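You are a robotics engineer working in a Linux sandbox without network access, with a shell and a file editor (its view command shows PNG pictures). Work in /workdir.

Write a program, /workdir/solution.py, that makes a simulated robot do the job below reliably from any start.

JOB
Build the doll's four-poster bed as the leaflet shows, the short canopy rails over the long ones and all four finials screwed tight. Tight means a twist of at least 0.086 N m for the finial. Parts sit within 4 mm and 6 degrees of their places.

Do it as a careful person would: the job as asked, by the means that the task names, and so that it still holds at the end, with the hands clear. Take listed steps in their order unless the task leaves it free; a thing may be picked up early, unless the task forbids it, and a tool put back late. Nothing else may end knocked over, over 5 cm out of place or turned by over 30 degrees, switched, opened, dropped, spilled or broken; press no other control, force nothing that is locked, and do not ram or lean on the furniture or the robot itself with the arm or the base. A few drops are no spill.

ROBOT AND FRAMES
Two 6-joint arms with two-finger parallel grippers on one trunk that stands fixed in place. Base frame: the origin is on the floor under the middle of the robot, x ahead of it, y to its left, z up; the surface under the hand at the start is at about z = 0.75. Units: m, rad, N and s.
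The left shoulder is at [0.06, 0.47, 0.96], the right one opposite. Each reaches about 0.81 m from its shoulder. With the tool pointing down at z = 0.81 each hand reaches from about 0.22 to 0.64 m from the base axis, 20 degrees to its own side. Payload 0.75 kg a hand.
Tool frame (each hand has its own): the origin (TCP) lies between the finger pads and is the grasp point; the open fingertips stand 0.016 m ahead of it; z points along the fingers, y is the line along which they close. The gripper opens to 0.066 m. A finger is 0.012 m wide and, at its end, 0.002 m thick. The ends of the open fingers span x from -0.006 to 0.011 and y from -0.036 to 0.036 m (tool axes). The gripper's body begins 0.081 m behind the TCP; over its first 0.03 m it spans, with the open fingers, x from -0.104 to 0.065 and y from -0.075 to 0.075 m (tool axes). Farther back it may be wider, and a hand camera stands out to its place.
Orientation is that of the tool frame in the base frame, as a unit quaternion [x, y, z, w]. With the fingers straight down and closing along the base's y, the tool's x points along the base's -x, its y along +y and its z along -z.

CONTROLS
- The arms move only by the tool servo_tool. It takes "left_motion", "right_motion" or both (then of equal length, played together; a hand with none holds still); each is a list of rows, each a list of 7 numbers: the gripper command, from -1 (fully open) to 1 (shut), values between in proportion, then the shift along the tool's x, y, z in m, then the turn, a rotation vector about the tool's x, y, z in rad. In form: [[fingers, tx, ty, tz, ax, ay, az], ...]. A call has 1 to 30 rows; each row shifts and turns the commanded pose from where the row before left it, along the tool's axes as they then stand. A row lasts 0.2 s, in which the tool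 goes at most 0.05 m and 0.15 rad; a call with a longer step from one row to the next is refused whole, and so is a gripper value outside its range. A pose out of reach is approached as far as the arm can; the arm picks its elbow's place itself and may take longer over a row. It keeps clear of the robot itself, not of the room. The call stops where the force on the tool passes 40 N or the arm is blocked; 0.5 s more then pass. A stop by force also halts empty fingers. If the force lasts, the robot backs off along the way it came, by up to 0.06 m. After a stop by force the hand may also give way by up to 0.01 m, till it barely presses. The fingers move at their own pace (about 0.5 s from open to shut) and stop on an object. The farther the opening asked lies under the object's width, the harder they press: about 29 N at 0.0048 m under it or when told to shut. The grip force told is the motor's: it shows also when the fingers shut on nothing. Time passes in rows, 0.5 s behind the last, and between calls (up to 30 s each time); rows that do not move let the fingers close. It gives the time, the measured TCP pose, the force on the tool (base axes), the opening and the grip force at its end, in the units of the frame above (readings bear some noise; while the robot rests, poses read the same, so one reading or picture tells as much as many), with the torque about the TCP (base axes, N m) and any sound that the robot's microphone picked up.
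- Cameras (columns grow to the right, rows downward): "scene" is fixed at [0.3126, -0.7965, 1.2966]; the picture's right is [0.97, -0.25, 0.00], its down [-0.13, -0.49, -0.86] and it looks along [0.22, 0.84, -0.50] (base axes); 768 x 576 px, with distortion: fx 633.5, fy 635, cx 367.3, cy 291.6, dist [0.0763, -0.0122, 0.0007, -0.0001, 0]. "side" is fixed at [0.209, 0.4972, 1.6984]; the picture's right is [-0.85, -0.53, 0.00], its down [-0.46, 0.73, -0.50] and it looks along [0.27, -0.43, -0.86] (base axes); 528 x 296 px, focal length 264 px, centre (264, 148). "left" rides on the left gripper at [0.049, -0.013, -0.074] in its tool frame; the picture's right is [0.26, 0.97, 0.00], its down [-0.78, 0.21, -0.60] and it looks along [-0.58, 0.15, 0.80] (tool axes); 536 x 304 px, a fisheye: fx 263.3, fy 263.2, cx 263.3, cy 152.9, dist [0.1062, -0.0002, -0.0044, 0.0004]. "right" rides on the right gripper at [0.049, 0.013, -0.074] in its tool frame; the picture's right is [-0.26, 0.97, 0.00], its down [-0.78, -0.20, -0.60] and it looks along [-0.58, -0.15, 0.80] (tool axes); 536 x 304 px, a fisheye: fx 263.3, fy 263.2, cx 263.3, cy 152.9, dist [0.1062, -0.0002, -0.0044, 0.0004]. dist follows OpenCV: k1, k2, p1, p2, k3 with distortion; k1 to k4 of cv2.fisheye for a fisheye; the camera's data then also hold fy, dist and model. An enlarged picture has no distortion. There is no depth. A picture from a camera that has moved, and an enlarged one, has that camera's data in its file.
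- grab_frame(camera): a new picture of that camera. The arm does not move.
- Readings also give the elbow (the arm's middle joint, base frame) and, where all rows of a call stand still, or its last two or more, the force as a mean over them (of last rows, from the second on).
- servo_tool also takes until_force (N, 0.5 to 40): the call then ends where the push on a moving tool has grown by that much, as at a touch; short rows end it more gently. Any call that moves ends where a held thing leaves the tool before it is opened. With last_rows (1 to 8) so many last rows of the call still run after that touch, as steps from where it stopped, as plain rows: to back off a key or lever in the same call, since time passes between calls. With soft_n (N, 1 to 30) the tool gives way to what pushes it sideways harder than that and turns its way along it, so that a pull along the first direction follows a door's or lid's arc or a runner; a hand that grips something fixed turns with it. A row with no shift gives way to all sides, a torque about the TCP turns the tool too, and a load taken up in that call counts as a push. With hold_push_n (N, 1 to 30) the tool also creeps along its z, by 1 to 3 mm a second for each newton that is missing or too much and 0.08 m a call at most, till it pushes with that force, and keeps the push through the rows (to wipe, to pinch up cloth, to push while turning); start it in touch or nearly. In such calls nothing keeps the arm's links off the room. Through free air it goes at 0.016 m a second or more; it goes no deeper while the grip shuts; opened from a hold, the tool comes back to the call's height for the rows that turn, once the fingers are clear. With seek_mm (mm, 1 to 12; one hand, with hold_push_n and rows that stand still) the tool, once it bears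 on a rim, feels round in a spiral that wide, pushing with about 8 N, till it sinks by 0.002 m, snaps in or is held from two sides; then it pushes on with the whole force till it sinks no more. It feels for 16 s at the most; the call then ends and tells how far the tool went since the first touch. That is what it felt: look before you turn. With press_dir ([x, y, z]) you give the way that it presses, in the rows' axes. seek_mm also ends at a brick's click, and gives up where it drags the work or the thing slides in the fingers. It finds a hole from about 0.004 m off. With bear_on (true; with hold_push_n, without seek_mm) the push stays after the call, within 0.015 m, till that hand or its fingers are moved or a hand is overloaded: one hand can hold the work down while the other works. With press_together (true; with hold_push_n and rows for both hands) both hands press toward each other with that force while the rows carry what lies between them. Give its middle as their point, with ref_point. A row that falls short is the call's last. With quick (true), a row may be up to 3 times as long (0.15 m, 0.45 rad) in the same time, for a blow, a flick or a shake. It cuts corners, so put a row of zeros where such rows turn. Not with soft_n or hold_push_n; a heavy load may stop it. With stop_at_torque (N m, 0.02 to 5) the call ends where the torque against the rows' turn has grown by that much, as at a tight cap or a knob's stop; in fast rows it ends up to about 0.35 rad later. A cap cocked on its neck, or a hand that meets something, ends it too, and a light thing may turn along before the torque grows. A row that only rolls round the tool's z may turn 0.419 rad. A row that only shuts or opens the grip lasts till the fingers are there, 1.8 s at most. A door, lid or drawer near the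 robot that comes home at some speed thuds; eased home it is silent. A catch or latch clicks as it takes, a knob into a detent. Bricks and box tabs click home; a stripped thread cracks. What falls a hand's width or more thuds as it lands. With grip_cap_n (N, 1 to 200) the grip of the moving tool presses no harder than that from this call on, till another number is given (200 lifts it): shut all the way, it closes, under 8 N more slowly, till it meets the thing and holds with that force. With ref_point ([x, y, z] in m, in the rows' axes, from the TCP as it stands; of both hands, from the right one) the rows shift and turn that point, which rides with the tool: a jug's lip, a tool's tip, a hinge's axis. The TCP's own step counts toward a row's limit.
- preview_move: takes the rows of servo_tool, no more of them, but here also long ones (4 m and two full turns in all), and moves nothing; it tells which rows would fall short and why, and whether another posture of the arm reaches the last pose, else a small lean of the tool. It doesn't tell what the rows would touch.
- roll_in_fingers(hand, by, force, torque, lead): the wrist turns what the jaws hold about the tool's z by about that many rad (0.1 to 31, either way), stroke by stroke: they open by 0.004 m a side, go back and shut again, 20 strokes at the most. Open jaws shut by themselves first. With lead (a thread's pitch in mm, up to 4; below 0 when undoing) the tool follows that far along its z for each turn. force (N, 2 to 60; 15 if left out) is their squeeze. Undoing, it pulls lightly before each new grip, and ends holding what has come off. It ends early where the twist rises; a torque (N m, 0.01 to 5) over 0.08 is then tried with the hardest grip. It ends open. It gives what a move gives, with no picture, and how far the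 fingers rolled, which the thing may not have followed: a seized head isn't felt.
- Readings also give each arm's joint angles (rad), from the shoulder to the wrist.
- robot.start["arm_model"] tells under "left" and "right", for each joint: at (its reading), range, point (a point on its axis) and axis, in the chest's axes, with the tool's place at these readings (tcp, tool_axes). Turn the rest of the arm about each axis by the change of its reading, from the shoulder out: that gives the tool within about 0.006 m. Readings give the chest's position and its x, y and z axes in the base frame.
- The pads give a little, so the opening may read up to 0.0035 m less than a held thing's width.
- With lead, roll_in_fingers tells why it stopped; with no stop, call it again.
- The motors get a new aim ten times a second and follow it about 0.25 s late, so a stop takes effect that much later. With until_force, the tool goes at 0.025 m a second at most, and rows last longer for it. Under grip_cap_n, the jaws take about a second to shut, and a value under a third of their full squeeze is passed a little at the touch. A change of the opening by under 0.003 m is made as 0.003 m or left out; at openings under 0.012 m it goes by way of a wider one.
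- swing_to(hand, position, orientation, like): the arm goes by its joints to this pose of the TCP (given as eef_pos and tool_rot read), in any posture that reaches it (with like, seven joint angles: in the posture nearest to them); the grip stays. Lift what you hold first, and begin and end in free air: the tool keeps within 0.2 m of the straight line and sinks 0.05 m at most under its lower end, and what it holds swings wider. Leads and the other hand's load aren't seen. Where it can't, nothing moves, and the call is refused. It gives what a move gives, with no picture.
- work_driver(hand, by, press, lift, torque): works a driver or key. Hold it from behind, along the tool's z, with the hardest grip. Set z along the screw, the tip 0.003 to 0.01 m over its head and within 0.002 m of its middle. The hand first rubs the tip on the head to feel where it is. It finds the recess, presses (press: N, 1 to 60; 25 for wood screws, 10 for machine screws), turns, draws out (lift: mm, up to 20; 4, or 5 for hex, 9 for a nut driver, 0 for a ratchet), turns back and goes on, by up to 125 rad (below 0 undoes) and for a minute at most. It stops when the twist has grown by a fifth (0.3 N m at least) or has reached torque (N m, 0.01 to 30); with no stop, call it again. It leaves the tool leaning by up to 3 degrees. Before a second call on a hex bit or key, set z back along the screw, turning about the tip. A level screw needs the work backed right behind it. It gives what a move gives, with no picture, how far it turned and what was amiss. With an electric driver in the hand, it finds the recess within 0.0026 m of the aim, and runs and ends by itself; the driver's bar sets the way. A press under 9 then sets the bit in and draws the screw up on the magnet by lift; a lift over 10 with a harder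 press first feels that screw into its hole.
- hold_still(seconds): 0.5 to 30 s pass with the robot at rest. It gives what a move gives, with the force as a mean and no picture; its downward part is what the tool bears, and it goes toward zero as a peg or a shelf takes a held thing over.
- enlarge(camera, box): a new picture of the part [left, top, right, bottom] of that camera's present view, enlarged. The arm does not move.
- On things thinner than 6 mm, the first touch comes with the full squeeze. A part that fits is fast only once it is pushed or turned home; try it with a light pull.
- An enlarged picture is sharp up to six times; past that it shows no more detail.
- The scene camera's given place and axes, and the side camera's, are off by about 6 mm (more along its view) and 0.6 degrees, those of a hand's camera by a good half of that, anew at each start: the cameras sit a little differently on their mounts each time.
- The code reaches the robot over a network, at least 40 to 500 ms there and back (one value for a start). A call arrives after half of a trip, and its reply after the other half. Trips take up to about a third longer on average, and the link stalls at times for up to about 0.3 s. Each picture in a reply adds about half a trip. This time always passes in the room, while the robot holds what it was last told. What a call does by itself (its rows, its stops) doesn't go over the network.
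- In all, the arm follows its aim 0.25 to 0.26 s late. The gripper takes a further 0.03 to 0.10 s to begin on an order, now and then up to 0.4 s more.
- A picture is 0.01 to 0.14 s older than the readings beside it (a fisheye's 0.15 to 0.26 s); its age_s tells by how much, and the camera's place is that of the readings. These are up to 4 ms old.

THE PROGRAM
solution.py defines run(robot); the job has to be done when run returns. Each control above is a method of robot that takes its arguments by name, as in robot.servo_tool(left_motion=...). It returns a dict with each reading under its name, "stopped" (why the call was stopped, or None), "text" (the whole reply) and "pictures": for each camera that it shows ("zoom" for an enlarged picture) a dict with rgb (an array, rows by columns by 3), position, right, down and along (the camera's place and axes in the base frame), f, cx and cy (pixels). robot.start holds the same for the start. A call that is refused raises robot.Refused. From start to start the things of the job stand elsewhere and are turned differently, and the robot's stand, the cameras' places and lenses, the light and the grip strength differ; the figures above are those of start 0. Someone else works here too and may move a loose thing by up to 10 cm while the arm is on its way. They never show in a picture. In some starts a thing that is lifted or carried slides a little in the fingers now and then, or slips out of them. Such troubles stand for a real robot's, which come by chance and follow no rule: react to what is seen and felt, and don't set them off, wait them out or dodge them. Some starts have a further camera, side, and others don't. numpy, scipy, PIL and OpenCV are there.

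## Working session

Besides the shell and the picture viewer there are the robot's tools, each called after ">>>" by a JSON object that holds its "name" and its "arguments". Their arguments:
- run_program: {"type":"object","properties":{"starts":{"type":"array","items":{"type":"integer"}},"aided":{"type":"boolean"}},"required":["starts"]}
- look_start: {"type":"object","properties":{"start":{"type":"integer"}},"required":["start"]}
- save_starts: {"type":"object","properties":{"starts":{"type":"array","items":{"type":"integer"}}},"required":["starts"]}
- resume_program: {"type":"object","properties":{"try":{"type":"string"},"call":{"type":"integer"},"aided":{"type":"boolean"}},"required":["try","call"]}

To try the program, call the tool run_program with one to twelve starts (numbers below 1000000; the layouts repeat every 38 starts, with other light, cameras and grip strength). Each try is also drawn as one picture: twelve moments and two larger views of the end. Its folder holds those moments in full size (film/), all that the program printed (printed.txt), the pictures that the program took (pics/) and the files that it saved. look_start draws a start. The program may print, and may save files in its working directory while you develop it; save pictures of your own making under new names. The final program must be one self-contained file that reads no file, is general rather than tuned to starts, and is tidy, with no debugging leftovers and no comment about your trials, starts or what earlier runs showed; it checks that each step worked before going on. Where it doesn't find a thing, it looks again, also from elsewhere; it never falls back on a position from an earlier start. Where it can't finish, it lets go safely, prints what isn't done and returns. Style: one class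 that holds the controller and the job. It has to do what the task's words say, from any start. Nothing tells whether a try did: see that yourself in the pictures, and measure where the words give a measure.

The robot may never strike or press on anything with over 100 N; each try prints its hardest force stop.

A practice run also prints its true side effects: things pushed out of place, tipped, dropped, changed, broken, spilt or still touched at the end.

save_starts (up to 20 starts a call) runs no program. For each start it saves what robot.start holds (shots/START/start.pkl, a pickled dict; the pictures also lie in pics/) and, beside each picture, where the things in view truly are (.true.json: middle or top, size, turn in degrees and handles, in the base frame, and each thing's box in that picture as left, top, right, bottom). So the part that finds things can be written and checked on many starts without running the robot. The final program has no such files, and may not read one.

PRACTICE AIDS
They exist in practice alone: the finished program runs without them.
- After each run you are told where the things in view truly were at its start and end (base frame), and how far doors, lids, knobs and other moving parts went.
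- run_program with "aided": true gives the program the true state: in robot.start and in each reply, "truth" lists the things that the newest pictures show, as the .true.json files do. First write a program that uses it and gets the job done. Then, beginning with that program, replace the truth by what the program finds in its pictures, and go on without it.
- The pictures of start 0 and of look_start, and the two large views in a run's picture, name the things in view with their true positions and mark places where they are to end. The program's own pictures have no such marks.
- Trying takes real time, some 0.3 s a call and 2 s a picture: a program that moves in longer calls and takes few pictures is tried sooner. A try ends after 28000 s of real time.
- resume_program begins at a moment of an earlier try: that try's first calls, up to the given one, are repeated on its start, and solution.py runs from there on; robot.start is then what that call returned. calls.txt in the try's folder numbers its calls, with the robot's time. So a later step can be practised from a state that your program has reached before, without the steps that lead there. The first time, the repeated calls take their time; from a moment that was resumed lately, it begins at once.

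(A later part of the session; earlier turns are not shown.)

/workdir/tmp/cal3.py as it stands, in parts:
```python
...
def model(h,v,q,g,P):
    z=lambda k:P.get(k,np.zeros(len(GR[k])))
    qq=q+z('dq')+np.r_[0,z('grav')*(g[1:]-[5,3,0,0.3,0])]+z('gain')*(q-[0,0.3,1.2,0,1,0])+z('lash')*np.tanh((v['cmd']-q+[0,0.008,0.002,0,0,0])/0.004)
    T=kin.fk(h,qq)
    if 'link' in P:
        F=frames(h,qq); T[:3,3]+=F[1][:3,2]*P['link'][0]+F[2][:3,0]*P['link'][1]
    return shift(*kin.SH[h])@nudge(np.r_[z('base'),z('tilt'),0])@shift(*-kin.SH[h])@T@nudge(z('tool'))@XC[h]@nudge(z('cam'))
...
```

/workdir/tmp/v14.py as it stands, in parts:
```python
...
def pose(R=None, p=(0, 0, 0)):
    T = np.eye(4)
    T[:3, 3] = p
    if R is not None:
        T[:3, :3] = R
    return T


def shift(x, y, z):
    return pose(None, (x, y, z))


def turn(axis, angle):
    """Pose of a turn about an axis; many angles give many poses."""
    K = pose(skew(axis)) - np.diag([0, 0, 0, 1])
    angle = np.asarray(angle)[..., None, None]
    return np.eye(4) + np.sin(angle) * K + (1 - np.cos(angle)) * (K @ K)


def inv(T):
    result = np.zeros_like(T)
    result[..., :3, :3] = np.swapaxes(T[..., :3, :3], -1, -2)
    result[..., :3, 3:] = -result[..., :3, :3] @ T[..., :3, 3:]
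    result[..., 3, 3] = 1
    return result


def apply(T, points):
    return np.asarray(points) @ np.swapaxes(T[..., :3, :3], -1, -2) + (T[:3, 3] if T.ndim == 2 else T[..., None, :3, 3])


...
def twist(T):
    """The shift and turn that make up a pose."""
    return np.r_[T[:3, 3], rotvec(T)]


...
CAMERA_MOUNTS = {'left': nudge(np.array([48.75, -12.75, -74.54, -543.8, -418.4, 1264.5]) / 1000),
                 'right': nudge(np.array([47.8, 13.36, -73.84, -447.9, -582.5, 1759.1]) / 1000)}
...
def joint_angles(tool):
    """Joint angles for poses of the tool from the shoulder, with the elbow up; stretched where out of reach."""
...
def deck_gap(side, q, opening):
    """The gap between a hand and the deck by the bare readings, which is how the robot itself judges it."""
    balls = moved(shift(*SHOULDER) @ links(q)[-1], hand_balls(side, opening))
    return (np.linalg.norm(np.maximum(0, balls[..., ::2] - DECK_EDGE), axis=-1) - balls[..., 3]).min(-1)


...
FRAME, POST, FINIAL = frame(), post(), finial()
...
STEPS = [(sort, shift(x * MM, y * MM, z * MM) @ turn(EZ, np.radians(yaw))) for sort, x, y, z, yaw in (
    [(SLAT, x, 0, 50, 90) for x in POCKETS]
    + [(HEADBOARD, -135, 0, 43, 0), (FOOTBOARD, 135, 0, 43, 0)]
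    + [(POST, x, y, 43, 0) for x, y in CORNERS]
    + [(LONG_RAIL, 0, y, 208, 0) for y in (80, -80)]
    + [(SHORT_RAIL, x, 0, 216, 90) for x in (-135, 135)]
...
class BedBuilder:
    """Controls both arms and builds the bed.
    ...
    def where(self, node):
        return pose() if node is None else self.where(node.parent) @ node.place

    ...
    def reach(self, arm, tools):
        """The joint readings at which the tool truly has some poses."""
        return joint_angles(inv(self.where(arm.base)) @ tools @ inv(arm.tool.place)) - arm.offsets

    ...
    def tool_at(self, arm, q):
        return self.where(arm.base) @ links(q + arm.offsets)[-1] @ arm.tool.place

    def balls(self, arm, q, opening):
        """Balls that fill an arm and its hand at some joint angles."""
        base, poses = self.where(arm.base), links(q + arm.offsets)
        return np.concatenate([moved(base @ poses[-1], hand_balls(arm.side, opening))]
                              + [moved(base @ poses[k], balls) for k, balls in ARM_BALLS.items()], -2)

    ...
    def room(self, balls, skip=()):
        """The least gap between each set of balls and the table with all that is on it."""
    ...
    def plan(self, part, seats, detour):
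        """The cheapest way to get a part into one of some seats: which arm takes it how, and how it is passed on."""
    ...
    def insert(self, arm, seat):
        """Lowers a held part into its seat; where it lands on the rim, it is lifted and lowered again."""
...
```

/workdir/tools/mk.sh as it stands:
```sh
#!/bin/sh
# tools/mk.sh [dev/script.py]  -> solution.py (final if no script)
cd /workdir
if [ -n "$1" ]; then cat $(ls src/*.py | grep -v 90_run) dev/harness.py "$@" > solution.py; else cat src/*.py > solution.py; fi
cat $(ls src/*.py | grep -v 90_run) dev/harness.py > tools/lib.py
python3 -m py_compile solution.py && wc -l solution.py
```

```bash
cd /workdir && cat > tmp/an4.py <<'E'
import sys,pickle,importlib,time,glob,re,json,numpy as np
sys.path.insert(0,'/workdir/tmp')
import v14
from v14 import inv,pose,Rotation,shift,joint_angles,apply
np.set_printoptions(precision=2,suppress=True,linewidth=200)
def load(name):
    m=importlib.import_module(name)
    K={k.name:k for k in [m.FRAME,m.POST,m.FINIAL,m.HEADBOARD,m.FOOTBOARD,m.SLAT,m.LONG_RAIL,m.SHORT_RAIL,m.ROBOT_STAND,m.LEAFLET]+m.TRAYS}
    class Un(pickle.Unpickler):
        def persistent_load(s,n): return K[n]
        def find_class(s,mod,n): return getattr(m,n) if n=='Record' else super().find_class(mod,n)
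    b=m.BedBuilder.__new__(m.BedBuilder); b.__dict__.update(Un(open('/workdir/runs/049_start224/surveyed.pkl','rb')).load()); return m,b
st=pickle.load(open('/workdir/shots/224/start.pkl','rb'))
cam=lambda j: pose(np.array([j['right'],j['down'],j['along']]).T,j['position'])
M=inv(pose(Rotation.from_quat(st['right_tool_rot']).as_matrix(),st['right_eef_pos']))@cam(st['pictures']['right'])
print('mount diff',v14.twist(inv(v14.CAMERA_MOUNTS['right'])@M)*1e3)
m,b=load('v13'); arm=b.arms[1]; part=min(b.finials,key=lambda f:b.where(f)[0,3])
print('finial middle',apply(b.where(part),m.FINIAL.model.middle)*1e3)
for n in (794,808,825):
    T=cam(json.load(open('/workdir/runs/045_start224/pics/%d_zoom.json'%n)))@inv(M); q=joint_angles(inv(shift(*arm.shoulder))@T)
    tool=b.tool_at(arm,q)@inv(m.BACK); q1=b.reach(arm,tool)
    print(n,q,'true tool',tool[:3,3]*1e3,q1,'room %.1f deck %.1f'%(1e3*b.room(b.balls(arm,q1,0.035),[part]),1e3*v14.deck_gap(-1,q1,0.035)),'stand only %.1f'%(1e3*b.room(b.balls(arm,q1,0.035)[80:106],b.things)))
for name in ('v13','v14'):
    m,b=load(name); part=min(b.finials,key=lambda f:b.where(f)[0,3])
    for sort,seat in m.STEPS[:-1]:
        t=[x for x in b.things if x.kind is sort and x.parent is not b.frame and x is not part][0]; t.parent=b.frame; t.place=seat
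    P=part.place.copy(); mid=m.apply(P,m.FINIAL.model.middle)
    for a,dx in ((0,0),(0,-.001),(0,-.002),(0,-.003),(0,.001),(.15,-.001),(-.15,-.001),(0,-.006)):
        part.place=m.shift(dx,0,0)@m.shift(*mid)@m.turn(m.EZ,a)@m.shift(*-mid)@P
        t=time.time(); p=b.plan(part,m.STEPS[-1][1]@m.FINIAL.alike,0)
        q=b.reach(p.arm,b.where(part)@m.FINIAL.approaches[p.given]); o=m.FINIAL.spans[p.given]+m.PLAY
        print(name,a,dx,'cost %.1f'%p.cost,'relay' if hasattr(p,'place') else 'direct',q,'room %.1f deck %.1f'%(1e3*b.room(b.balls(p.arm,q,o),[part]),1e3*v14.deck_gap(p.arm.side,q,o)),'%.1fs'%(time.time()-t),flush=True)
E
OPENBLAS_NUM_THREADS=1 python tmp/an4.py
```

```text
mount diff [ 0.07 -0.08 -0.08  0.65  1.43 -1.25]
finial middle [ 293.66 -320.36  758.79]
794 [ 1.02  0.2   2.42 -0.66  0.76 -0.34] true tool [ 290.1  -323.92  766.  ] [ 0.95  0.34  2.44 -0.83  0.62 -0.2 ] room -12.8 deck -21.0 stand only -12.8
808 [ 1.02  0.19  2.41 -0.65  0.76 -0.35] true tool [ 290.29 -321.25  769.12] [ 0.95  0.33  2.43 -0.81  0.62 -0.22] room -12.3 deck -19.6 stand only -12.3
825 [ 1.    0.17  2.43 -0.65  0.75  2.78] true tool [ 293.14 -325.7   772.12] [ 0.92  0.31  2.45 -0.82  0.61  2.91] room -5.8 deck -13.3 stand only -5.8
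v13 0 0 cost 62.1 relay [ 0.7   0.27  2.39 -0.26  0.5   0.61] room -1.4 deck 23.3 2.6s
v13 0 -0.001 cost 60.9 direct [ 0.96  0.45  2.25 -0.59  0.86 -0.45] room -2.3 deck -13.1 2.9s
v13 0 -0.002 cost 59.9 direct [ 0.9   0.39  2.3  -0.57  0.78  2.63] room -2.2 deck -1.9 3.3s
v13 0 -0.003 cost 49.4 direct [ 0.91  0.39  2.3  -0.56  0.78  2.63] room -1.2 deck -2.6 0.6s
v13 0 0.001 cost 62.2 relay [ 0.7   0.27  2.39 -0.26  0.5   0.6 ] room -1.4 deck 24.2 2.2s
v13 0.15 -0.001 cost 62.6 relay [ 0.71  0.26  2.41 -0.28  0.47  0.49] room -1.4 deck 21.4 2.8s
v13 -0.15 -0.001 cost 61.9 relay [ 0.7   0.28  2.38 -0.23  0.52  0.73] room -1.4 deck 24.4 3.1s
v13 0 -0.006 cost 10.9 direct [ 0.7   0.25  2.43 -0.26  0.49  2.18] room 1.3 deck 14.4 3.0s
v14 0 0 cost 62.1 relay [ 0.7   0.27  2.39 -0.26  0.5   0.61] room -1.4 deck 23.3 2.7s
v14 0 -0.001 cost 62.4 relay [ 0.7   0.27  2.39 -0.26  0.5   0.61] room -1.4 deck 22.3 2.7s
v14 0 -0.002 cost 59.9 direct [ 0.9   0.39  2.3  -0.57  0.78  2.63] room -2.2 deck -1.9 5.2s
v14 0 -0.003 cost 53.6 direct [ 0.83  0.32  2.35 -0.49  0.66  2.5 ] room -1.5 deck 5.9 0.7s
v14 0 0.001 cost 62.2 relay [ 0.7   0.27  2.39 -0.26  0.5   0.6 ] room -1.4 deck 24.2 2.7s
v14 0.15 -0.001 cost 62.6 relay [ 0.71  0.26  2.41 -0.28  0.47  0.49] room -1.4 deck 21.4 3.0s
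v14 -0.15 -0.001 cost 61.9 relay [ 0.7   0.28  2.38 -0.23  0.52  0.73] room -1.4 deck 24.4 3.4s
v14 0 -0.006 cost 10.9 direct [ 0.7   0.25  2.43 -0.26  0.49  2.18] room 1.3 deck 14.4 3.3s
```

```bash
cd /workdir && tools/mk.sh && cp solution.py keep/final_v14.py && rm -rf tmp/src_v14 && cp -r src tmp/src_v14 && diff keep/final_v13.py solution.py; awk 'length>120' solution.py; grep -n "open(\|pickle\|truth" solution.py | grep -v is_open; rm -rf runs/045_start*/pics runs/049_start224/pics; du -sh .
```

```text
2182 solution.py
270a271
> DECK_EDGE = np.array([0.19, 0.835])  # x and z at the front of the deck that the arms stand on
381a383,388
> def deck_gap(side, q, opening):
>     """The gap between a hand and the deck by the bare readings, which is how the robot itself judges it."""
>     balls = moved(shift(*SHOULDER) @ links(q)[-1], hand_balls(side, opening))
>     return (np.linalg.norm(np.maximum(0, balls[..., ::2] - DECK_EDGE), axis=-1) - balls[..., 3]).min(-1)
> 
> 
1116a1124,1127
>     def arm_room(self, arm, q, opening, skip=()):
>         """The least gap between an arm, at many joint angles, and all that stands still."""
>         return np.minimum(self.room(self.balls(arm, q, opening), skip), deck_gap(arm.side, q, opening))
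> 
1125c1136,1137
<         return np.minimum(self.room(balls, [arm.load]), gap_between(balls, self.body(self.other(arm))))
---
>         return np.min([self.room(balls, [arm.load]), gap_between(balls, self.body(self.other(arm))),
>                        deck_gap(arm.side, q, opening)], axis=0)
1505c1517
<             gap = np.concatenate([self.room(self.balls(arm, q[:, k], shut[k] + [[0], [PLAY], [PLAY]]), [part]).min(0)
---
>             gap = np.concatenate([self.arm_room(arm, q[:, k], shut[k] + [[0], [PLAY], [PLAY]], [part]).min(0)
1620,1621c1632,1633
<                 hands, costs = self.balls(arm, q, 0), self.awkwardness(q).max(0) + 200 * (tips - middle)[:, 2]
<                 clear = (self.room(hands[:2]).min(0) > MM) & (self.room(hands[2:], [part]).min(0) > 0)
---
>                 costs = self.awkwardness(q).max(0) + 200 * (tips - middle)[:, 2]
>                 clear = (self.arm_room(arm, q[:2], 0).min(0) > MM) & (self.arm_room(arm, q[2:], 0, [part]).min(0) > 0)
1700c1712
<         gap = self.room(self.balls(arm, self.reach(arm, tool), span + PLAY), [part])
---
>         gap = self.arm_room(arm, self.reach(arm, tool), span + PLAY, [part])
1702c1714
<         gap = self.room(self.balls(arm, self.reach(arm, tool), opening), [part])
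---
>         gap = self.arm_room(arm, self.reach(arm, tool), opening, [part])
1.2G	.
```

>>> {"name": "run_program", "arguments": {"starts": [224,234,236,237,239,240,241,242,243,244,245,262]}}

```text
start 224: the program ran to its end; ended at 2744 s after 1164 calls; force stops 0; side effects: none; picture: runs/050_start224/film.png
truly, at the start (base frame, m): doll bed frame middle [0.511, -0.029, 0.78], turned -84.0 degrees; bed slat middle [0.325, 0.264, 0.771], turned -89.0 degrees; bed slat middle [0.383, 0.265, 0.771], turned -89.0 degrees; bed slat middle [0.441, 0.266, 0.771], turned -89.0 degrees; bed slat middle [0.499, 0.267, 0.771], turned -89.0 degrees; doll bed headboard middle [0.45, -0.31, 0.811], turned -90.0 degrees; doll bed footboard middle [0.45, -0.4, 0.793], turned -90.0 degrees; bedpost middle [0.585, -0.271, 0.853], turned -90.0 degrees; bedpost middle [0.585, -0.327, 0.853], turned -90.0 degrees; bedpost middle [0.585, -0.383, 0.853], turned -90.0 degrees; bedpost middle [0.585, -0.439, 0.853], turned -90.0 degrees; long canopy rail middle [0.3, -0.04, 0.77], turned -91.0 degrees; short canopy rail middle [0.555, 0.268, 0.77], turned -89.0 degrees; long canopy rail middle [0.352, -0.04, 0.77], turned -91.0 degrees; short canopy rail middle [0.609, 0.269, 0.77], turned -89.0 degrees; finial middle [0.365, -0.283, 0.768], turned 22.0 degrees
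truly, at the end (base frame, m): doll bed frame middle [0.513, -0.031, 0.78], turned -86.0 degrees; bed slat middle [0.512, -0.002, 0.805], turned -176.0 degrees; bed slat middle [0.508, 0.056, 0.805], turned 3.0 degrees; bed slat middle [0.519, -0.117, 0.805], turned -176.0 degrees; bed slat middle [0.515, -0.059, 0.805], turned -176.0 degrees; doll bed headboard middle [0.505, 0.104, 0.845], turned 94.0 degrees; doll bed footboard middle [0.522, -0.165, 0.827], turned -87.0 degrees; bedpost middle [0.601, -0.16, 0.888], turned 0.0 degrees; bedpost middle [0.441, -0.17, 0.887], turned 2.0 degrees; bedpost middle [0.425, 0.099, 0.887], turned -88.0 degrees; bedpost middle [0.585, 0.109, 0.888], turned -87.0 degrees; long canopy rail middle [0.432, -0.036, 0.962], turned -87.0 degrees; short canopy rail middle [0.52, -0.165, 0.97], turned -177.0 degrees; long canopy rail middle [0.592, -0.026, 0.962], turned -87.0 degrees; short canopy rail middle [0.504, 0.104, 0.97], turned 4.0 degrees; finial middle [0.585, 0.109, 0.987], turned -146.0 degrees

start 234: the program ran to its end; ended at 2823 s after 1438 calls; force stops 0; side effects: none; picture: runs/050_start234/film.png
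truly, at the start (base frame, m): doll bed frame middle [0.512, -0.042, 0.78], turned -93.0 degrees; bed slat middle [0.329, 0.27, 0.771], turned -94.0 degrees; bed slat middle [0.387, 0.266, 0.771], turned -94.0 degrees; bed slat middle [0.445, 0.262, 0.771], turned -94.0 degrees; bed slat middle [0.503, 0.257, 0.771], turned -94.0 degrees; doll bed headboard middle [0.455, -0.297, 0.811], turned -89.0 degrees; doll bed footboard middle [0.456, -0.387, 0.793], turned -89.0 degrees; bedpost middle [0.59, -0.257, 0.853], turned -89.0 degrees; bedpost middle [0.59, -0.313, 0.853], turned -89.0 degrees; bedpost middle [0.591, -0.369, 0.853], turned -89.0 degrees; bedpost middle [0.592, -0.425, 0.853], turned -89.0 degrees; long canopy rail middle [0.317, -0.05, 0.77], turned -90.0 degrees; short canopy rail middle [0.558, 0.253, 0.77], turned -94.0 degrees; long canopy rail middle [0.369, -0.05, 0.77], turned -90.0 degrees; short canopy rail middle [0.612, 0.249, 0.77], turned -94.0 degrees; finial middle [0.289, -0.248, 0.76], turned 154.0 degrees
truly, at the end (base frame, m): doll bed frame middle [0.509, -0.045, 0.78], turned -96.0 degrees; bed slat middle [0.518, 0.041, 0.805], turned 174.0 degrees; bed slat middle [0.505, -0.074, 0.805], turned -6.0 degrees; bed slat middle [0.512, -0.016, 0.805], turned -6.0 degrees; bed slat middle [0.499, -0.131, 0.805], turned 174.0 degrees; doll bed headboard middle [0.523, 0.089, 0.845], turned 84.0 degrees; doll bed footboard middle [0.495, -0.179, 0.827], turned -96.0 degrees; bedpost middle [0.443, 0.098, 0.887], turned -7.0 degrees; bedpost middle [0.415, -0.171, 0.888], turned -99.0 degrees; bedpost middle [0.574, -0.187, 0.887], turned -99.0 degrees; bedpost middle [0.602, 0.081, 0.887], turned -98.0 degrees; long canopy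 rail middle [0.588, -0.053, 0.962], turned -96.0 degrees; short canopy rail middle [0.523, 0.089, 0.97], turned -6.0 degrees; long canopy rail middle [0.429, -0.036, 0.962], turned -96.0 degrees; short canopy rail middle [0.495, -0.179, 0.97], turned 174.0 degrees; finial middle [0.415, -0.171, 0.987], turned -141.0 degrees
Setback while trying to fit a post: the post does not go into its place

start 236: the program ran to its end; ended at 2774 s after 1303 calls; force stops 0; side effects: none; picture: runs/050_start236/film.png
truly, at the start (base frame, m): doll bed frame middle [0.525, 0.116, 0.78], turned -90.0 degrees; bed slat middle [0.323, 0.42, 0.771], turned -94.0 degrees; bed slat middle [0.381, 0.417, 0.771], turned -94.0 degrees; bed slat middle [0.439, 0.413, 0.771], turned -94.0 degrees; bed slat middle [0.497, 0.409, 0.771], turned -94.0 degrees; doll bed headboard middle [0.45, -0.16, 0.811], turned -90.0 degrees; doll bed footboard middle [0.45, -0.25, 0.793], turned -90.0 degrees; bedpost middle [0.585, -0.121, 0.853], turned -90.0 degrees; bedpost middle [0.585, -0.177, 0.853], turned -90.0 degrees; bedpost middle [0.585, -0.233, 0.853], turned -90.0 degrees; bedpost middle [0.585, -0.289, 0.853], turned -90.0 degrees; long canopy rail middle [0.311, 0.1, 0.77], turned -92.0 degrees; short canopy rail middle [0.553, 0.406, 0.77], turned -94.0 degrees; long canopy rail middle [0.363, 0.097, 0.77], turned -92.0 degrees; short canopy rail middle [0.607, 0.402, 0.77], turned -94.0 degrees; finial middle [0.422, -0.059, 0.76], turned 98.0 degrees
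truly, at the end (base frame, m): doll bed frame middle [0.529, 0.116, 0.78], turned -91.0 degrees; bed slat middle [0.528, 0.087, 0.805], turned 179.0 degrees; bed slat middle [0.531, 0.203, 0.805], turned -1.0 degrees; bed slat middle [0.53, 0.145, 0.805], turned -1.0 degrees; bed slat middle [0.526, 0.029, 0.805], turned -1.0 degrees; doll bed headboard middle [0.532, 0.25, 0.845], turned 89.0 degrees; doll bed footboard middle [0.525, -0.019, 0.827], turned -91.0 degrees; bedpost middle [0.605, -0.021, 0.887], turned -94.0 degrees; bedpost middle [0.612, 0.249, 0.887], turned -4.0 degrees; bedpost middle [0.452, 0.252, 0.887], turned -4.0 degrees; bedpost middle [0.445, -0.017, 0.887], turned -95.0 degrees; long canopy rail middle [0.609, 0.113, 0.962], turned -91.0 degrees; short canopy rail middle [0.531, 0.251, 0.97], turned -2.0 degrees; long canopy rail middle [0.449, 0.118, 0.962], turned -92.0 degrees; short canopy rail middle [0.525, -0.019, 0.97], turned 178.0 degrees; finial middle [0.452, 0.252, 0.987], turned 80.0 degrees
Setback while trying to fit a post: the post has slid in the fingers
Setback while trying to fit a finial: the finial is not where it was

start 237: the program ran to its end; ended at 2187 s after 1018 calls; force stops 0; side effects: none; picture: runs/050_start237/film.png
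truly, at the start (base frame, m): doll bed frame middle [0.476, 0.005, 0.78], turned 81.0 degrees; bed slat middle [0.271, 0.295, 0.771], turned -90.0 degrees; bed slat middle [0.329, 0.295, 0.771], turned -90.0 degrees; bed slat middle [0.387, 0.295, 0.771], turned -90.0 degrees; bed slat middle [0.445, 0.295, 0.771], turned -90.0 degrees; doll bed headboard middle [0.406, -0.261, 0.811], turned -88.0 degrees; doll bed footboard middle [0.409, -0.351, 0.793], turned -88.0 degrees; bedpost middle [0.539, -0.218, 0.853], turned -88.0 degrees; bedpost middle [0.541, -0.274, 0.853], turned -88.0 degrees; bedpost middle [0.543, -0.33, 0.853], turned -88.0 degrees; bedpost middle [0.545, -0.386, 0.853], turned -88.0 degrees; long canopy rail middle [0.267, 0.0, 0.77], turned -90.0 degrees; short canopy rail middle [0.501, 0.295, 0.77], turned -90.0 degrees; long canopy rail middle [0.319, 0.0, 0.77], turned -90.0 degrees; short canopy rail middle [0.555, 0.295, 0.77], turned -90.0 degrees; finial middle [0.311, -0.17, 0.76], turned 83.0 degrees
truly, at the end (base frame, m): doll bed frame middle [0.478, 0.003, 0.78], turned 80.0 degrees; bed slat middle [0.473, -0.026, 0.805], turned 170.0 degrees; bed slat middle [0.483, 0.031, 0.805], turned -10.0 degrees; bed slat middle [0.493, 0.088, 0.805], turned -10.0 degrees; bed slat middle [0.463, -0.083, 0.805], turned -10.0 degrees; doll bed headboard middle [0.501, 0.136, 0.845], turned 80.0 degrees; doll bed footboard middle [0.455, -0.13, 0.827], turned -100.0 degrees; bedpost middle [0.533, -0.144, 0.887], turned -13.0 degrees; bedpost middle [0.376, -0.117, 0.887], turned -104.0 degrees; bedpost middle [0.422, 0.149, 0.887], turned -102.0 degrees; bedpost middle [0.58, 0.122, 0.887], turned -101.0 degrees; long canopy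 rail middle [0.556, -0.01, 0.962], turned -100.0 degrees; short canopy rail middle [0.454, -0.13, 0.97], turned 170.0 degrees; long canopy rail middle [0.4, 0.017, 0.962], turned -100.0 degrees; short canopy rail middle [0.501, 0.136, 0.97], turned -10.0 degrees; finial middle [0.376, -0.117, 0.987], turned -26.0 degrees

start 239: the program ran to its end; ended at 2493 s after 1180 calls; force stops 0; side effects: none; picture: runs/050_start239/film.png
truly, at the start (base frame, m): doll bed frame middle [0.522, -0.056, 0.78], turned -95.0 degrees; bed slat middle [0.321, 0.245, 0.771], turned -90.0 degrees; bed slat middle [0.379, 0.245, 0.771], turned -90.0 degrees; bed slat middle [0.437, 0.245, 0.771], turned -90.0 degrees; bed slat middle [0.495, 0.245, 0.771], turned -90.0 degrees; doll bed headboard middle [0.444, -0.308, 0.811], turned -90.0 degrees; doll bed footboard middle [0.444, -0.398, 0.793], turned -90.0 degrees; bedpost middle [0.579, -0.268, 0.853], turned -90.0 degrees; bedpost middle [0.579, -0.324, 0.853], turned -90.0 degrees; bedpost middle [0.579, -0.38, 0.853], turned -90.0 degrees; bedpost middle [0.58, -0.436, 0.853], turned -90.0 degrees; long canopy rail middle [0.308, -0.052, 0.77], turned -89.0 degrees; short canopy rail middle [0.551, 0.245, 0.77], turned -90.0 degrees; long canopy rail middle [0.36, -0.052, 0.77], turned -89.0 degrees; short canopy rail middle [0.605, 0.245, 0.77], turned -90.0 degrees; finial middle [0.352, -0.249, 0.768], turned -73.0 degrees
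truly, at the end (base frame, m): doll bed frame middle [0.525, -0.053, 0.78], turned -97.0 degrees; bed slat middle [0.536, 0.033, 0.805], turned 173.0 degrees; bed slat middle [0.522, -0.081, 0.805], turned 173.0 degrees; bed slat middle [0.515, -0.139, 0.805], turned 173.0 degrees; bed slat middle [0.529, -0.024, 0.805], turned -7.0 degrees; doll bed headboard middle [0.541, 0.081, 0.845], turned 83.0 degrees; doll bed footboard middle [0.509, -0.187, 0.827], turned -97.0 degrees; bedpost middle [0.462, 0.091, 0.888], turned -10.0 degrees; bedpost middle [0.429, -0.177, 0.887], turned -7.0 degrees; bedpost middle [0.588, -0.196, 0.887], turned -100.0 degrees; bedpost middle [0.62, 0.072, 0.887], turned -9.0 degrees; long canopy rail middle [0.604, -0.061, 0.962], turned -97.0 degrees; short canopy rail middle [0.508, -0.187, 0.97], turned 172.0 degrees; long canopy rail middle [0.445, -0.043, 0.962], turned -97.0 degrees; short canopy rail middle [0.54, 0.082, 0.97], turned -7.0 degrees; finial middle [0.429, -0.177, 0.987], turned -43.0 degrees

start 240: the program ran to its end; ended at 2472 s after 1114 calls; force stops 0; side effects: none; picture: runs/050_start240/film.png
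truly, at the start (base frame, m): doll bed frame middle [0.501, -0.052, 0.78], turned -88.0 degrees; bed slat middle [0.326, 0.234, 0.771], turned -91.0 degrees; bed slat middle [0.384, 0.233, 0.771], turned -91.0 degrees; bed slat middle [0.442, 0.232, 0.771], turned -91.0 degrees; bed slat middle [0.5, 0.232, 0.771], turned -91.0 degrees; doll bed headboard middle [0.438, -0.296, 0.811], turned -90.0 degrees; doll bed footboard middle [0.438, -0.386, 0.793], turned -90.0 degrees; bedpost middle [0.573, -0.257, 0.853], turned -90.0 degrees; bedpost middle [0.573, -0.313, 0.853], turned -90.0 degrees; bedpost middle [0.573, -0.369, 0.853], turned -90.0 degrees; bedpost middle [0.573, -0.425, 0.853], turned -90.0 degrees; long canopy rail middle [0.317, -0.05, 0.77], turned -90.0 degrees; short canopy rail middle [0.556, 0.231, 0.77], turned -91.0 degrees; long canopy rail middle [0.369, -0.05, 0.77], turned -90.0 degrees; short canopy rail middle [0.61, 0.23, 0.77], turned -91.0 degrees; finial middle [0.323, -0.257, 0.771], turned -90.0 degrees
truly, at the end (base frame, m): doll bed frame middle [0.503, -0.054, 0.78], turned -89.0 degrees; bed slat middle [0.501, 0.033, 0.805], turned 1.0 degrees; bed slat middle [0.502, -0.026, 0.805], turned -179.0 degrees; bed slat middle [0.504, -0.141, 0.805], turned -179.0 degrees; bed slat middle [0.503, -0.083, 0.805], turned -179.0 degrees; doll bed headboard middle [0.501, 0.081, 0.845], turned 91.0 degrees; doll bed footboard middle [0.504, -0.19, 0.827], turned -89.0 degrees; bedpost middle [0.584, -0.188, 0.887], turned -93.0 degrees; bedpost middle [0.424, -0.191, 0.887], turned -2.0 degrees; bedpost middle [0.421, 0.08, 0.887], turned -92.0 degrees; bedpost middle [0.581, 0.082, 0.887], turned -91.0 degrees; long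 canopy rail middle [0.583, -0.053, 0.962], turned 91.0 degrees; short canopy rail middle [0.504, -0.19, 0.97], turned -179.0 degrees; long canopy rail middle [0.423, -0.056, 0.962], turned -89.0 degrees; short canopy rail middle [0.501, 0.081, 0.97], turned 0.0 degrees; finial middle [0.581, 0.082, 0.987], turned -133.0 degrees

start 241: the program ran to its end; ended at 2525 s after 1185 calls; force stops 0; side effects: none; picture: runs/050_start241/film.png
truly, at the start (base frame, m): doll bed frame middle [0.531, 0.072, 0.78], turned -83.0 degrees; bed slat middle [0.322, 0.365, 0.771], turned -87.0 degrees; bed slat middle [0.38, 0.368, 0.771], turned -87.0 degrees; bed slat middle [0.438, 0.371, 0.771], turned -87.0 degrees; bed slat middle [0.496, 0.374, 0.771], turned -87.0 degrees; doll bed headboard middle [0.45, -0.21, 0.811], turned -90.0 degrees; doll bed footboard middle [0.45, -0.3, 0.793], turned -90.0 degrees; bedpost middle [0.585, -0.171, 0.853], turned -90.0 degrees; bedpost middle [0.585, -0.227, 0.853], turned -90.0 degrees; bedpost middle [0.585, -0.283, 0.853], turned -90.0 degrees; bedpost middle [0.585, -0.339, 0.853], turned -90.0 degrees; long canopy rail middle [0.312, 0.047, 0.77], turned -84.0 degrees; short canopy rail middle [0.552, 0.377, 0.77], turned -87.0 degrees; long canopy rail middle [0.364, 0.052, 0.77], turned -84.0 degrees; short canopy rail middle [0.606, 0.38, 0.77], turned -87.0 degrees; finial middle [0.366, -0.168, 0.768], turned 12.0 degrees
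truly, at the end (base frame, m): doll bed frame middle [0.534, 0.067, 0.78], turned -86.0 degrees; bed slat middle [0.536, 0.037, 0.805], turned -176.0 degrees; bed slat middle [0.528, 0.153, 0.805], turned 4.0 degrees; bed slat middle [0.532, 0.095, 0.805], turned -176.0 degrees; bed slat middle [0.54, -0.02, 0.805], turned -176.0 degrees; doll bed headboard middle [0.524, 0.201, 0.845], turned 94.0 degrees; doll bed footboard middle [0.543, -0.068, 0.827], turned -86.0 degrees; bedpost middle [0.623, -0.063, 0.887], turned -89.0 degrees; bedpost middle [0.604, 0.207, 0.887], turned 1.0 degrees; bedpost middle [0.463, -0.074, 0.888], turned 0.0 degrees; bedpost middle [0.444, 0.196, 0.887], turned -89.0 degrees; long canopy rail middle [0.614, 0.072, 0.962], turned -86.0 degrees; short canopy rail middle [0.524, 0.201, 0.97], turned 4.0 degrees; long canopy rail middle [0.454, 0.062, 0.962], turned -86.0 degrees; short canopy rail middle [0.542, -0.068, 0.97], turned -176.0 degrees; finial middle [0.623, -0.063, 0.987], turned -96.0 degrees
Setback while trying to fit a finial: the right arm fell short: stopped in row 11 (right hand): the held thing left the tool; the commanded pose is now the measured one

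start 242: the program ran to its end; ended at 2661 s after 1224 calls; force stops 0; side effects: none; picture: runs/050_start242/film.png
truly, at the start (base frame, m): doll bed frame middle [0.524, 0.095, 0.78], turned -90.0 degrees; bed slat middle [0.317, 0.415, 0.771], turned -93.0 degrees; bed slat middle [0.375, 0.412, 0.771], turned -93.0 degrees; bed slat middle [0.433, 0.41, 0.771], turned -93.0 degrees; bed slat middle [0.491, 0.407, 0.771], turned -93.0 degrees; doll bed headboard middle [0.45, -0.16, 0.811], turned -90.0 degrees; doll bed footboard middle [0.45, -0.25, 0.793], turned -90.0 degrees; bedpost middle [0.585, -0.121, 0.853], turned -90.0 degrees; bedpost middle [0.585, -0.177, 0.853], turned -90.0 degrees; bedpost middle [0.585, -0.233, 0.853], turned -90.0 degrees; bedpost middle [0.585, -0.289, 0.853], turned -90.0 degrees; long canopy rail middle [0.317, 0.1, 0.77], turned -90.0 degrees; short canopy rail middle [0.547, 0.404, 0.77], turned -93.0 degrees; long canopy rail middle [0.369, 0.1, 0.77], turned -90.0 degrees; short canopy rail middle [0.601, 0.402, 0.77], turned -93.0 degrees; finial middle [0.27, -0.097, 0.76], turned -53.0 degrees
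truly, at the end (base frame, m): doll bed frame middle [0.521, 0.092, 0.78], turned -92.0 degrees; bed slat middle [0.52, 0.062, 0.805], turned 178.0 degrees; bed slat middle [0.523, 0.178, 0.805], turned -2.0 degrees; bed slat middle [0.522, 0.12, 0.805], turned -2.0 degrees; bed slat middle [0.519, 0.004, 0.805], turned -2.0 degrees; doll bed headboard middle [0.525, 0.226, 0.845], turned 88.0 degrees; doll bed footboard middle [0.517, -0.043, 0.827], turned -92.0 degrees; bedpost middle [0.597, -0.046, 0.887], turned -5.0 degrees; bedpost middle [0.605, 0.224, 0.887], turned -4.0 degrees; bedpost middle [0.437, -0.041, 0.887], turned -94.0 degrees; bedpost middle [0.445, 0.229, 0.887], turned -5.0 degrees; long canopy rail middle [0.44, 0.094, 0.962], turned -92.0 degrees; short canopy rail middle [0.524, 0.227, 0.97], turned -2.0 degrees; long canopy rail middle [0.601, 0.089, 0.962], turned -92.0 degrees; short canopy rail middle [0.517, -0.044, 0.97], turned 178.0 degrees; finial middle [0.605, 0.224, 0.987], turned 14.0 degrees

start 243: the program ran to its end; ended at 2446 s after 1200 calls; force stops 0; side effects: none; picture: runs/050_start243/film.png
truly, at the start (base frame, m): doll bed frame middle [0.517, -0.043, 0.78], turned -93.0 degrees; bed slat middle [0.323, 0.296, 0.771], turned -100.0 degrees; bed slat middle [0.381, 0.285, 0.771], turned -100.0 degrees; bed slat middle [0.438, 0.275, 0.771], turned -100.0 degrees; bed slat middle [0.495, 0.265, 0.771], turned -100.0 degrees; doll bed headboard middle [0.45, -0.31, 0.811], turned -90.0 degrees; doll bed footboard middle [0.45, -0.4, 0.793], turned -90.0 degrees; bedpost middle [0.585, -0.271, 0.853], turned -90.0 degrees; bedpost middle [0.585, -0.327, 0.853], turned -90.0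 degrees; bedpost middle [0.585, -0.383, 0.853], turned -90.0 degrees; bedpost middle [0.585, -0.439, 0.853], turned -90.0 degrees; long canopy rail middle [0.32, -0.06, 0.77], turned -86.0 degrees; short canopy rail middle [0.55, 0.255, 0.77], turned -100.0 degrees; long canopy rail middle [0.372, -0.057, 0.77], turned -86.0 degrees; short canopy rail middle [0.603, 0.246, 0.77], turned -100.0 degrees; finial middle [0.333, -0.257, 0.768], turned -39.0 degrees
truly, at the end (base frame, m): doll bed frame middle [0.515, -0.048, 0.78], turned -97.0 degrees; bed slat middle [0.525, 0.038, 0.805], turned 173.0 degrees; bed slat middle [0.518, -0.02, 0.805], turned 173.0 degrees; bed slat middle [0.511, -0.077, 0.805], turned 173.0 degrees; bed slat middle [0.504, -0.135, 0.805], turned 173.0 degrees; doll bed headboard middle [0.531, 0.086, 0.845], turned 83.0 degrees; doll bed footboard middle [0.498, -0.182, 0.827], turned -97.0 degrees; bedpost middle [0.577, -0.192, 0.887], turned -11.0 degrees; bedpost middle [0.418, -0.172, 0.887], turned -100.0 degrees; bedpost middle [0.452, 0.096, 0.887], turned -100.0 degrees; bedpost middle [0.611, 0.076, 0.887], turned -100.0 degrees; long canopy rail middle [0.594, -0.058, 0.962], turned -97.0 degrees; short canopy rail middle [0.532, 0.086, 0.97], turned -7.0 degrees; long canopy rail middle [0.435, -0.037, 0.962], turned -97.0 degrees; short canopy rail middle [0.498, -0.182, 0.97], turned 173.0 degrees; finial middle [0.452, 0.096, 0.987], turned -164.0 degrees

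start 244: the program ran to its end; ended at 2665 s after 1420 calls; force stops 0; side effects: none; picture: runs/050_start244/film.png
truly, at the start (base frame, m): doll bed frame middle [0.52, -0.091, 0.78], turned -91.0 degrees; bed slat middle [0.329, 0.196, 0.771], turned -91.0 degrees; bed slat middle [0.387, 0.194, 0.771], turned -91.0 degrees; bed slat middle [0.445, 0.193, 0.771], turned -91.0 degrees; bed slat middle [0.503, 0.192, 0.771], turned -91.0 degrees; doll bed headboard middle [0.45, -0.36, 0.811], turned -90.0 degrees; doll bed footboard middle [0.45, -0.45, 0.793], turned -90.0 degrees; bedpost middle [0.585, -0.321, 0.853], turned -90.0 degrees; bedpost middle [0.585, -0.377, 0.853], turned -90.0 degrees; bedpost middle [0.585, -0.433, 0.853], turned -90.0 degrees; bedpost middle [0.585, -0.489, 0.853], turned -90.0 degrees; long canopy rail middle [0.307, -0.103, 0.77], turned -88.0 degrees; short canopy rail middle [0.559, 0.191, 0.77], turned -91.0 degrees; long canopy rail middle [0.359, -0.1, 0.77], turned -88.0 degrees; short canopy rail middle [0.613, 0.19, 0.77], turned -91.0 degrees; finial middle [0.411, -0.274, 0.76], turned -102.0 degrees
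truly, at the end (base frame, m): doll bed frame middle [0.53, -0.09, 0.78], turned -89.0 degrees; bed slat middle [0.529, -0.061, 0.805], turned -179.0 degrees; bed slat middle [0.529, -0.003, 0.805], turned -179.0 degrees; bed slat middle [0.531, -0.177, 0.805], turned -179.0 degrees; bed slat middle [0.53, -0.119, 0.805], turned -179.0 degrees; doll bed headboard middle [0.528, 0.045, 0.845], turned 91.0 degrees; doll bed footboard middle [0.531, -0.225, 0.827], turned 91.0 degrees; bedpost middle [0.611, -0.224, 0.887], turned -92.0 degrees; bedpost middle [0.451, -0.226, 0.887], turned -2.0 degrees; bedpost middle [0.448, 0.044, 0.887], turned -92.0 degrees; bedpost middle [0.608, 0.046, 0.887], turned -92.0 degrees; long canopy rail middle [0.45, -0.091, 0.962], turned -89.0 degrees; short canopy rail middle [0.528, 0.046, 0.97], turned 1.0 degrees; long canopy rail middle [0.609, -0.088, 0.962], turned -89.0 degrees; short canopy rail middle [0.531, -0.225, 0.97], turned -179.0 degrees; finial middle [0.608, 0.046, 0.987], turned -116.0 degrees
Setback while trying to fit a footboard: the footboard has slid in the fingers

start 245: the program ran to its end; ended at 3111 s after 1433 calls; force stops 0; side effects: none; picture: runs/050_start245/film.png
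truly, at the start (base frame, m): doll bed frame middle [0.574, -0.003, 0.78], turned -88.0 degrees; bed slat middle [0.38, 0.29, 0.771], turned -91.0 degrees; bed slat middle [0.438, 0.289, 0.771], turned -91.0 degrees; bed slat middle [0.496, 0.288, 0.771], turned -91.0 degrees; bed slat middle [0.554, 0.287, 0.771], turned -91.0 degrees; doll bed headboard middle [0.5, -0.26, 0.811], turned -90.0 degrees; doll bed footboard middle [0.5, -0.35, 0.793], turned -90.0 degrees; bedpost middle [0.635, -0.221, 0.853], turned -90.0 degrees; bedpost middle [0.635, -0.277, 0.853], turned -90.0 degrees; bedpost middle [0.635, -0.333, 0.853], turned -90.0 degrees; bedpost middle [0.635, -0.389, 0.853], turned -90.0 degrees; long canopy rail middle [0.354, 0.003, 0.77], turned -90.0 degrees; short canopy rail middle [0.61, 0.286, 0.77], turned -91.0 degrees; long canopy rail middle [0.406, 0.003, 0.77], turned -90.0 degrees; short canopy rail middle [0.663, 0.285, 0.77], turned -91.0 degrees; finial middle [0.397, -0.236, 0.768], turned -45.0 degrees
truly, at the end (base frame, m): doll bed frame middle [0.576, -0.007, 0.78], turned -90.0 degrees; bed slat middle [0.576, 0.079, 0.805], turned -180.0 degrees; bed slat middle [0.576, -0.036, 0.805], turned 0.0 degrees; bed slat middle [0.576, -0.094, 0.805], turned -180.0 degrees; bed slat middle [0.575, 0.022, 0.805], turned 0.0 degrees; doll bed headboard middle [0.575, 0.127, 0.845], turned 90.0 degrees; doll bed footboard middle [0.576, -0.142, 0.827], turned -90.0 degrees; bedpost middle [0.656, -0.142, 0.887], turned -93.0 degrees; bedpost middle [0.496, -0.142, 0.887], turned -92.0 degrees; bedpost middle [0.495, 0.127, 0.887], turned -93.0 degrees; bedpost middle [0.655, 0.128, 0.887], turned 88.0 degrees; long canopy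 rail middle [0.656, -0.007, 0.962], turned -90.0 degrees; short canopy rail middle [0.575, 0.128, 0.97], turned 0.0 degrees; long canopy rail middle [0.496, -0.007, 0.962], turned -90.0 degrees; short canopy rail middle [0.576, -0.142, 0.97], turned 180.0 degrees; finial middle [0.495, 0.127, 0.987], turned -143.0 degrees
Setback while trying to fit a long rail: the left arm fell short: stopped in row 1 (left hand): the held thing left the tool; the commanded pose is now the measured one

start 262: the program ran to its end; ended at 2822 s after 1210 calls; force stops 0; side effects: none; picture: runs/050_start262/film.png
truly, at the start (base frame, m): doll bed frame middle [0.511, -0.029, 0.78], turned -84.0 degrees; bed slat middle [0.325, 0.264, 0.771], turned -89.0 degrees; bed slat middle [0.383, 0.265, 0.771], turned -89.0 degrees; bed slat middle [0.441, 0.266, 0.771], turned -89.0 degrees; bed slat middle [0.499, 0.267, 0.771], turned -89.0 degrees; doll bed headboard middle [0.45, -0.31, 0.811], turned -90.0 degrees; doll bed footboard middle [0.45, -0.4, 0.793], turned -90.0 degrees; bedpost middle [0.585, -0.271, 0.853], turned -90.0 degrees; bedpost middle [0.585, -0.327, 0.853], turned -90.0 degrees; bedpost middle [0.585, -0.383, 0.853], turned -90.0 degrees; bedpost middle [0.585, -0.439, 0.853], turned -90.0 degrees; long canopy rail middle [0.3, -0.04, 0.77], turned -91.0 degrees; short canopy rail middle [0.555, 0.268, 0.77], turned -89.0 degrees; long canopy rail middle [0.352, -0.04, 0.77], turned -91.0 degrees; short canopy rail middle [0.609, 0.268, 0.77], turned -89.0 degrees; finial middle [0.365, -0.283, 0.768], turned 22.0 degrees
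truly, at the end (base frame, m): doll bed frame middle [0.511, -0.027, 0.78], turned -85.0 degrees; bed slat middle [0.508, 0.002, 0.805], turned -175.0 degrees; bed slat middle [0.519, -0.114, 0.805], turned -175.0 degrees; bed slat middle [0.503, 0.06, 0.805], turned 5.0 degrees; bed slat middle [0.513, -0.055, 0.805], turned -175.0 degrees; doll bed headboard middle [0.498, 0.108, 0.845], turned 95.0 degrees; doll bed footboard middle [0.523, -0.161, 0.827], turned -85.0 degrees; bedpost middle [0.603, -0.154, 0.887], turned 3.0 degrees; bedpost middle [0.443, -0.169, 0.887], turned 3.0 degrees; bedpost middle [0.418, 0.1, 0.887], turned -86.0 degrees; bedpost middle [0.578, 0.115, 0.887], turned -87.0 degrees; long canopy rail middle [0.431, -0.034, 0.962], turned -85.0 degrees; short canopy rail middle [0.524, -0.161, 0.97], turned -175.0 degrees; long canopy rail middle [0.59, -0.019, 0.962], turned -85.0 degrees; short canopy rail middle [0.498, 0.108, 0.97], turned 5.0 degrees; finial middle [0.578, 0.115, 0.987], turned 62.0 degrees
```

```bash
cd /workdir && ls runs/050_start224/film | tail -5 && python - <<'E'
import glob,cv2,numpy as np,sys
ims=[]
for d in sorted(glob.glob('runs/050_start*')):
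    im=cv2.imread(d+'/film.png')
    fs=sorted(f for f in glob.glob(d+'/film/*.png'))
    im=cv2.imread(fs[-1]); im=cv2.resize(im,(512,384),interpolation=cv2.INTER_AREA)
    cv2.putText(im,d[-3:],(5,28),0,1,(0,255,255),2); ims.append(im)
cv2.imwrite('tmp/ends050.png',np.vstack([np.hstack(ims[i:i+4]) for i in range(0,12,4)]))
E
cmp solution.py keep/final_v14.py && cmp solution.py runs/050_start262/solution.py && echo same; cat runs/050_start*/printed.txt | cut -c1-170
```

```text
07_1148s.png
08_1420s.png
09_1846s.png
10_2278s.png
11_2744s.png
same
Setback while trying to fit a post: the post does not go into its place
Setback while trying to fit a post: the post has slid in the fingers
Setback while trying to fit a finial: the finial is not where it was
Setback while trying to fit a finial: the right arm fell short: stopped in row 11 (right hand): the held thing left the tool; the commanded pose is now the measured one
Setback while trying to fit a footboard: the footboard has slid in the fingers
Setback while trying to fit a long rail: the left arm fell short: stopped in row 1 (left hand): the held thing left the tool; the commanded pose is now the measured one
```

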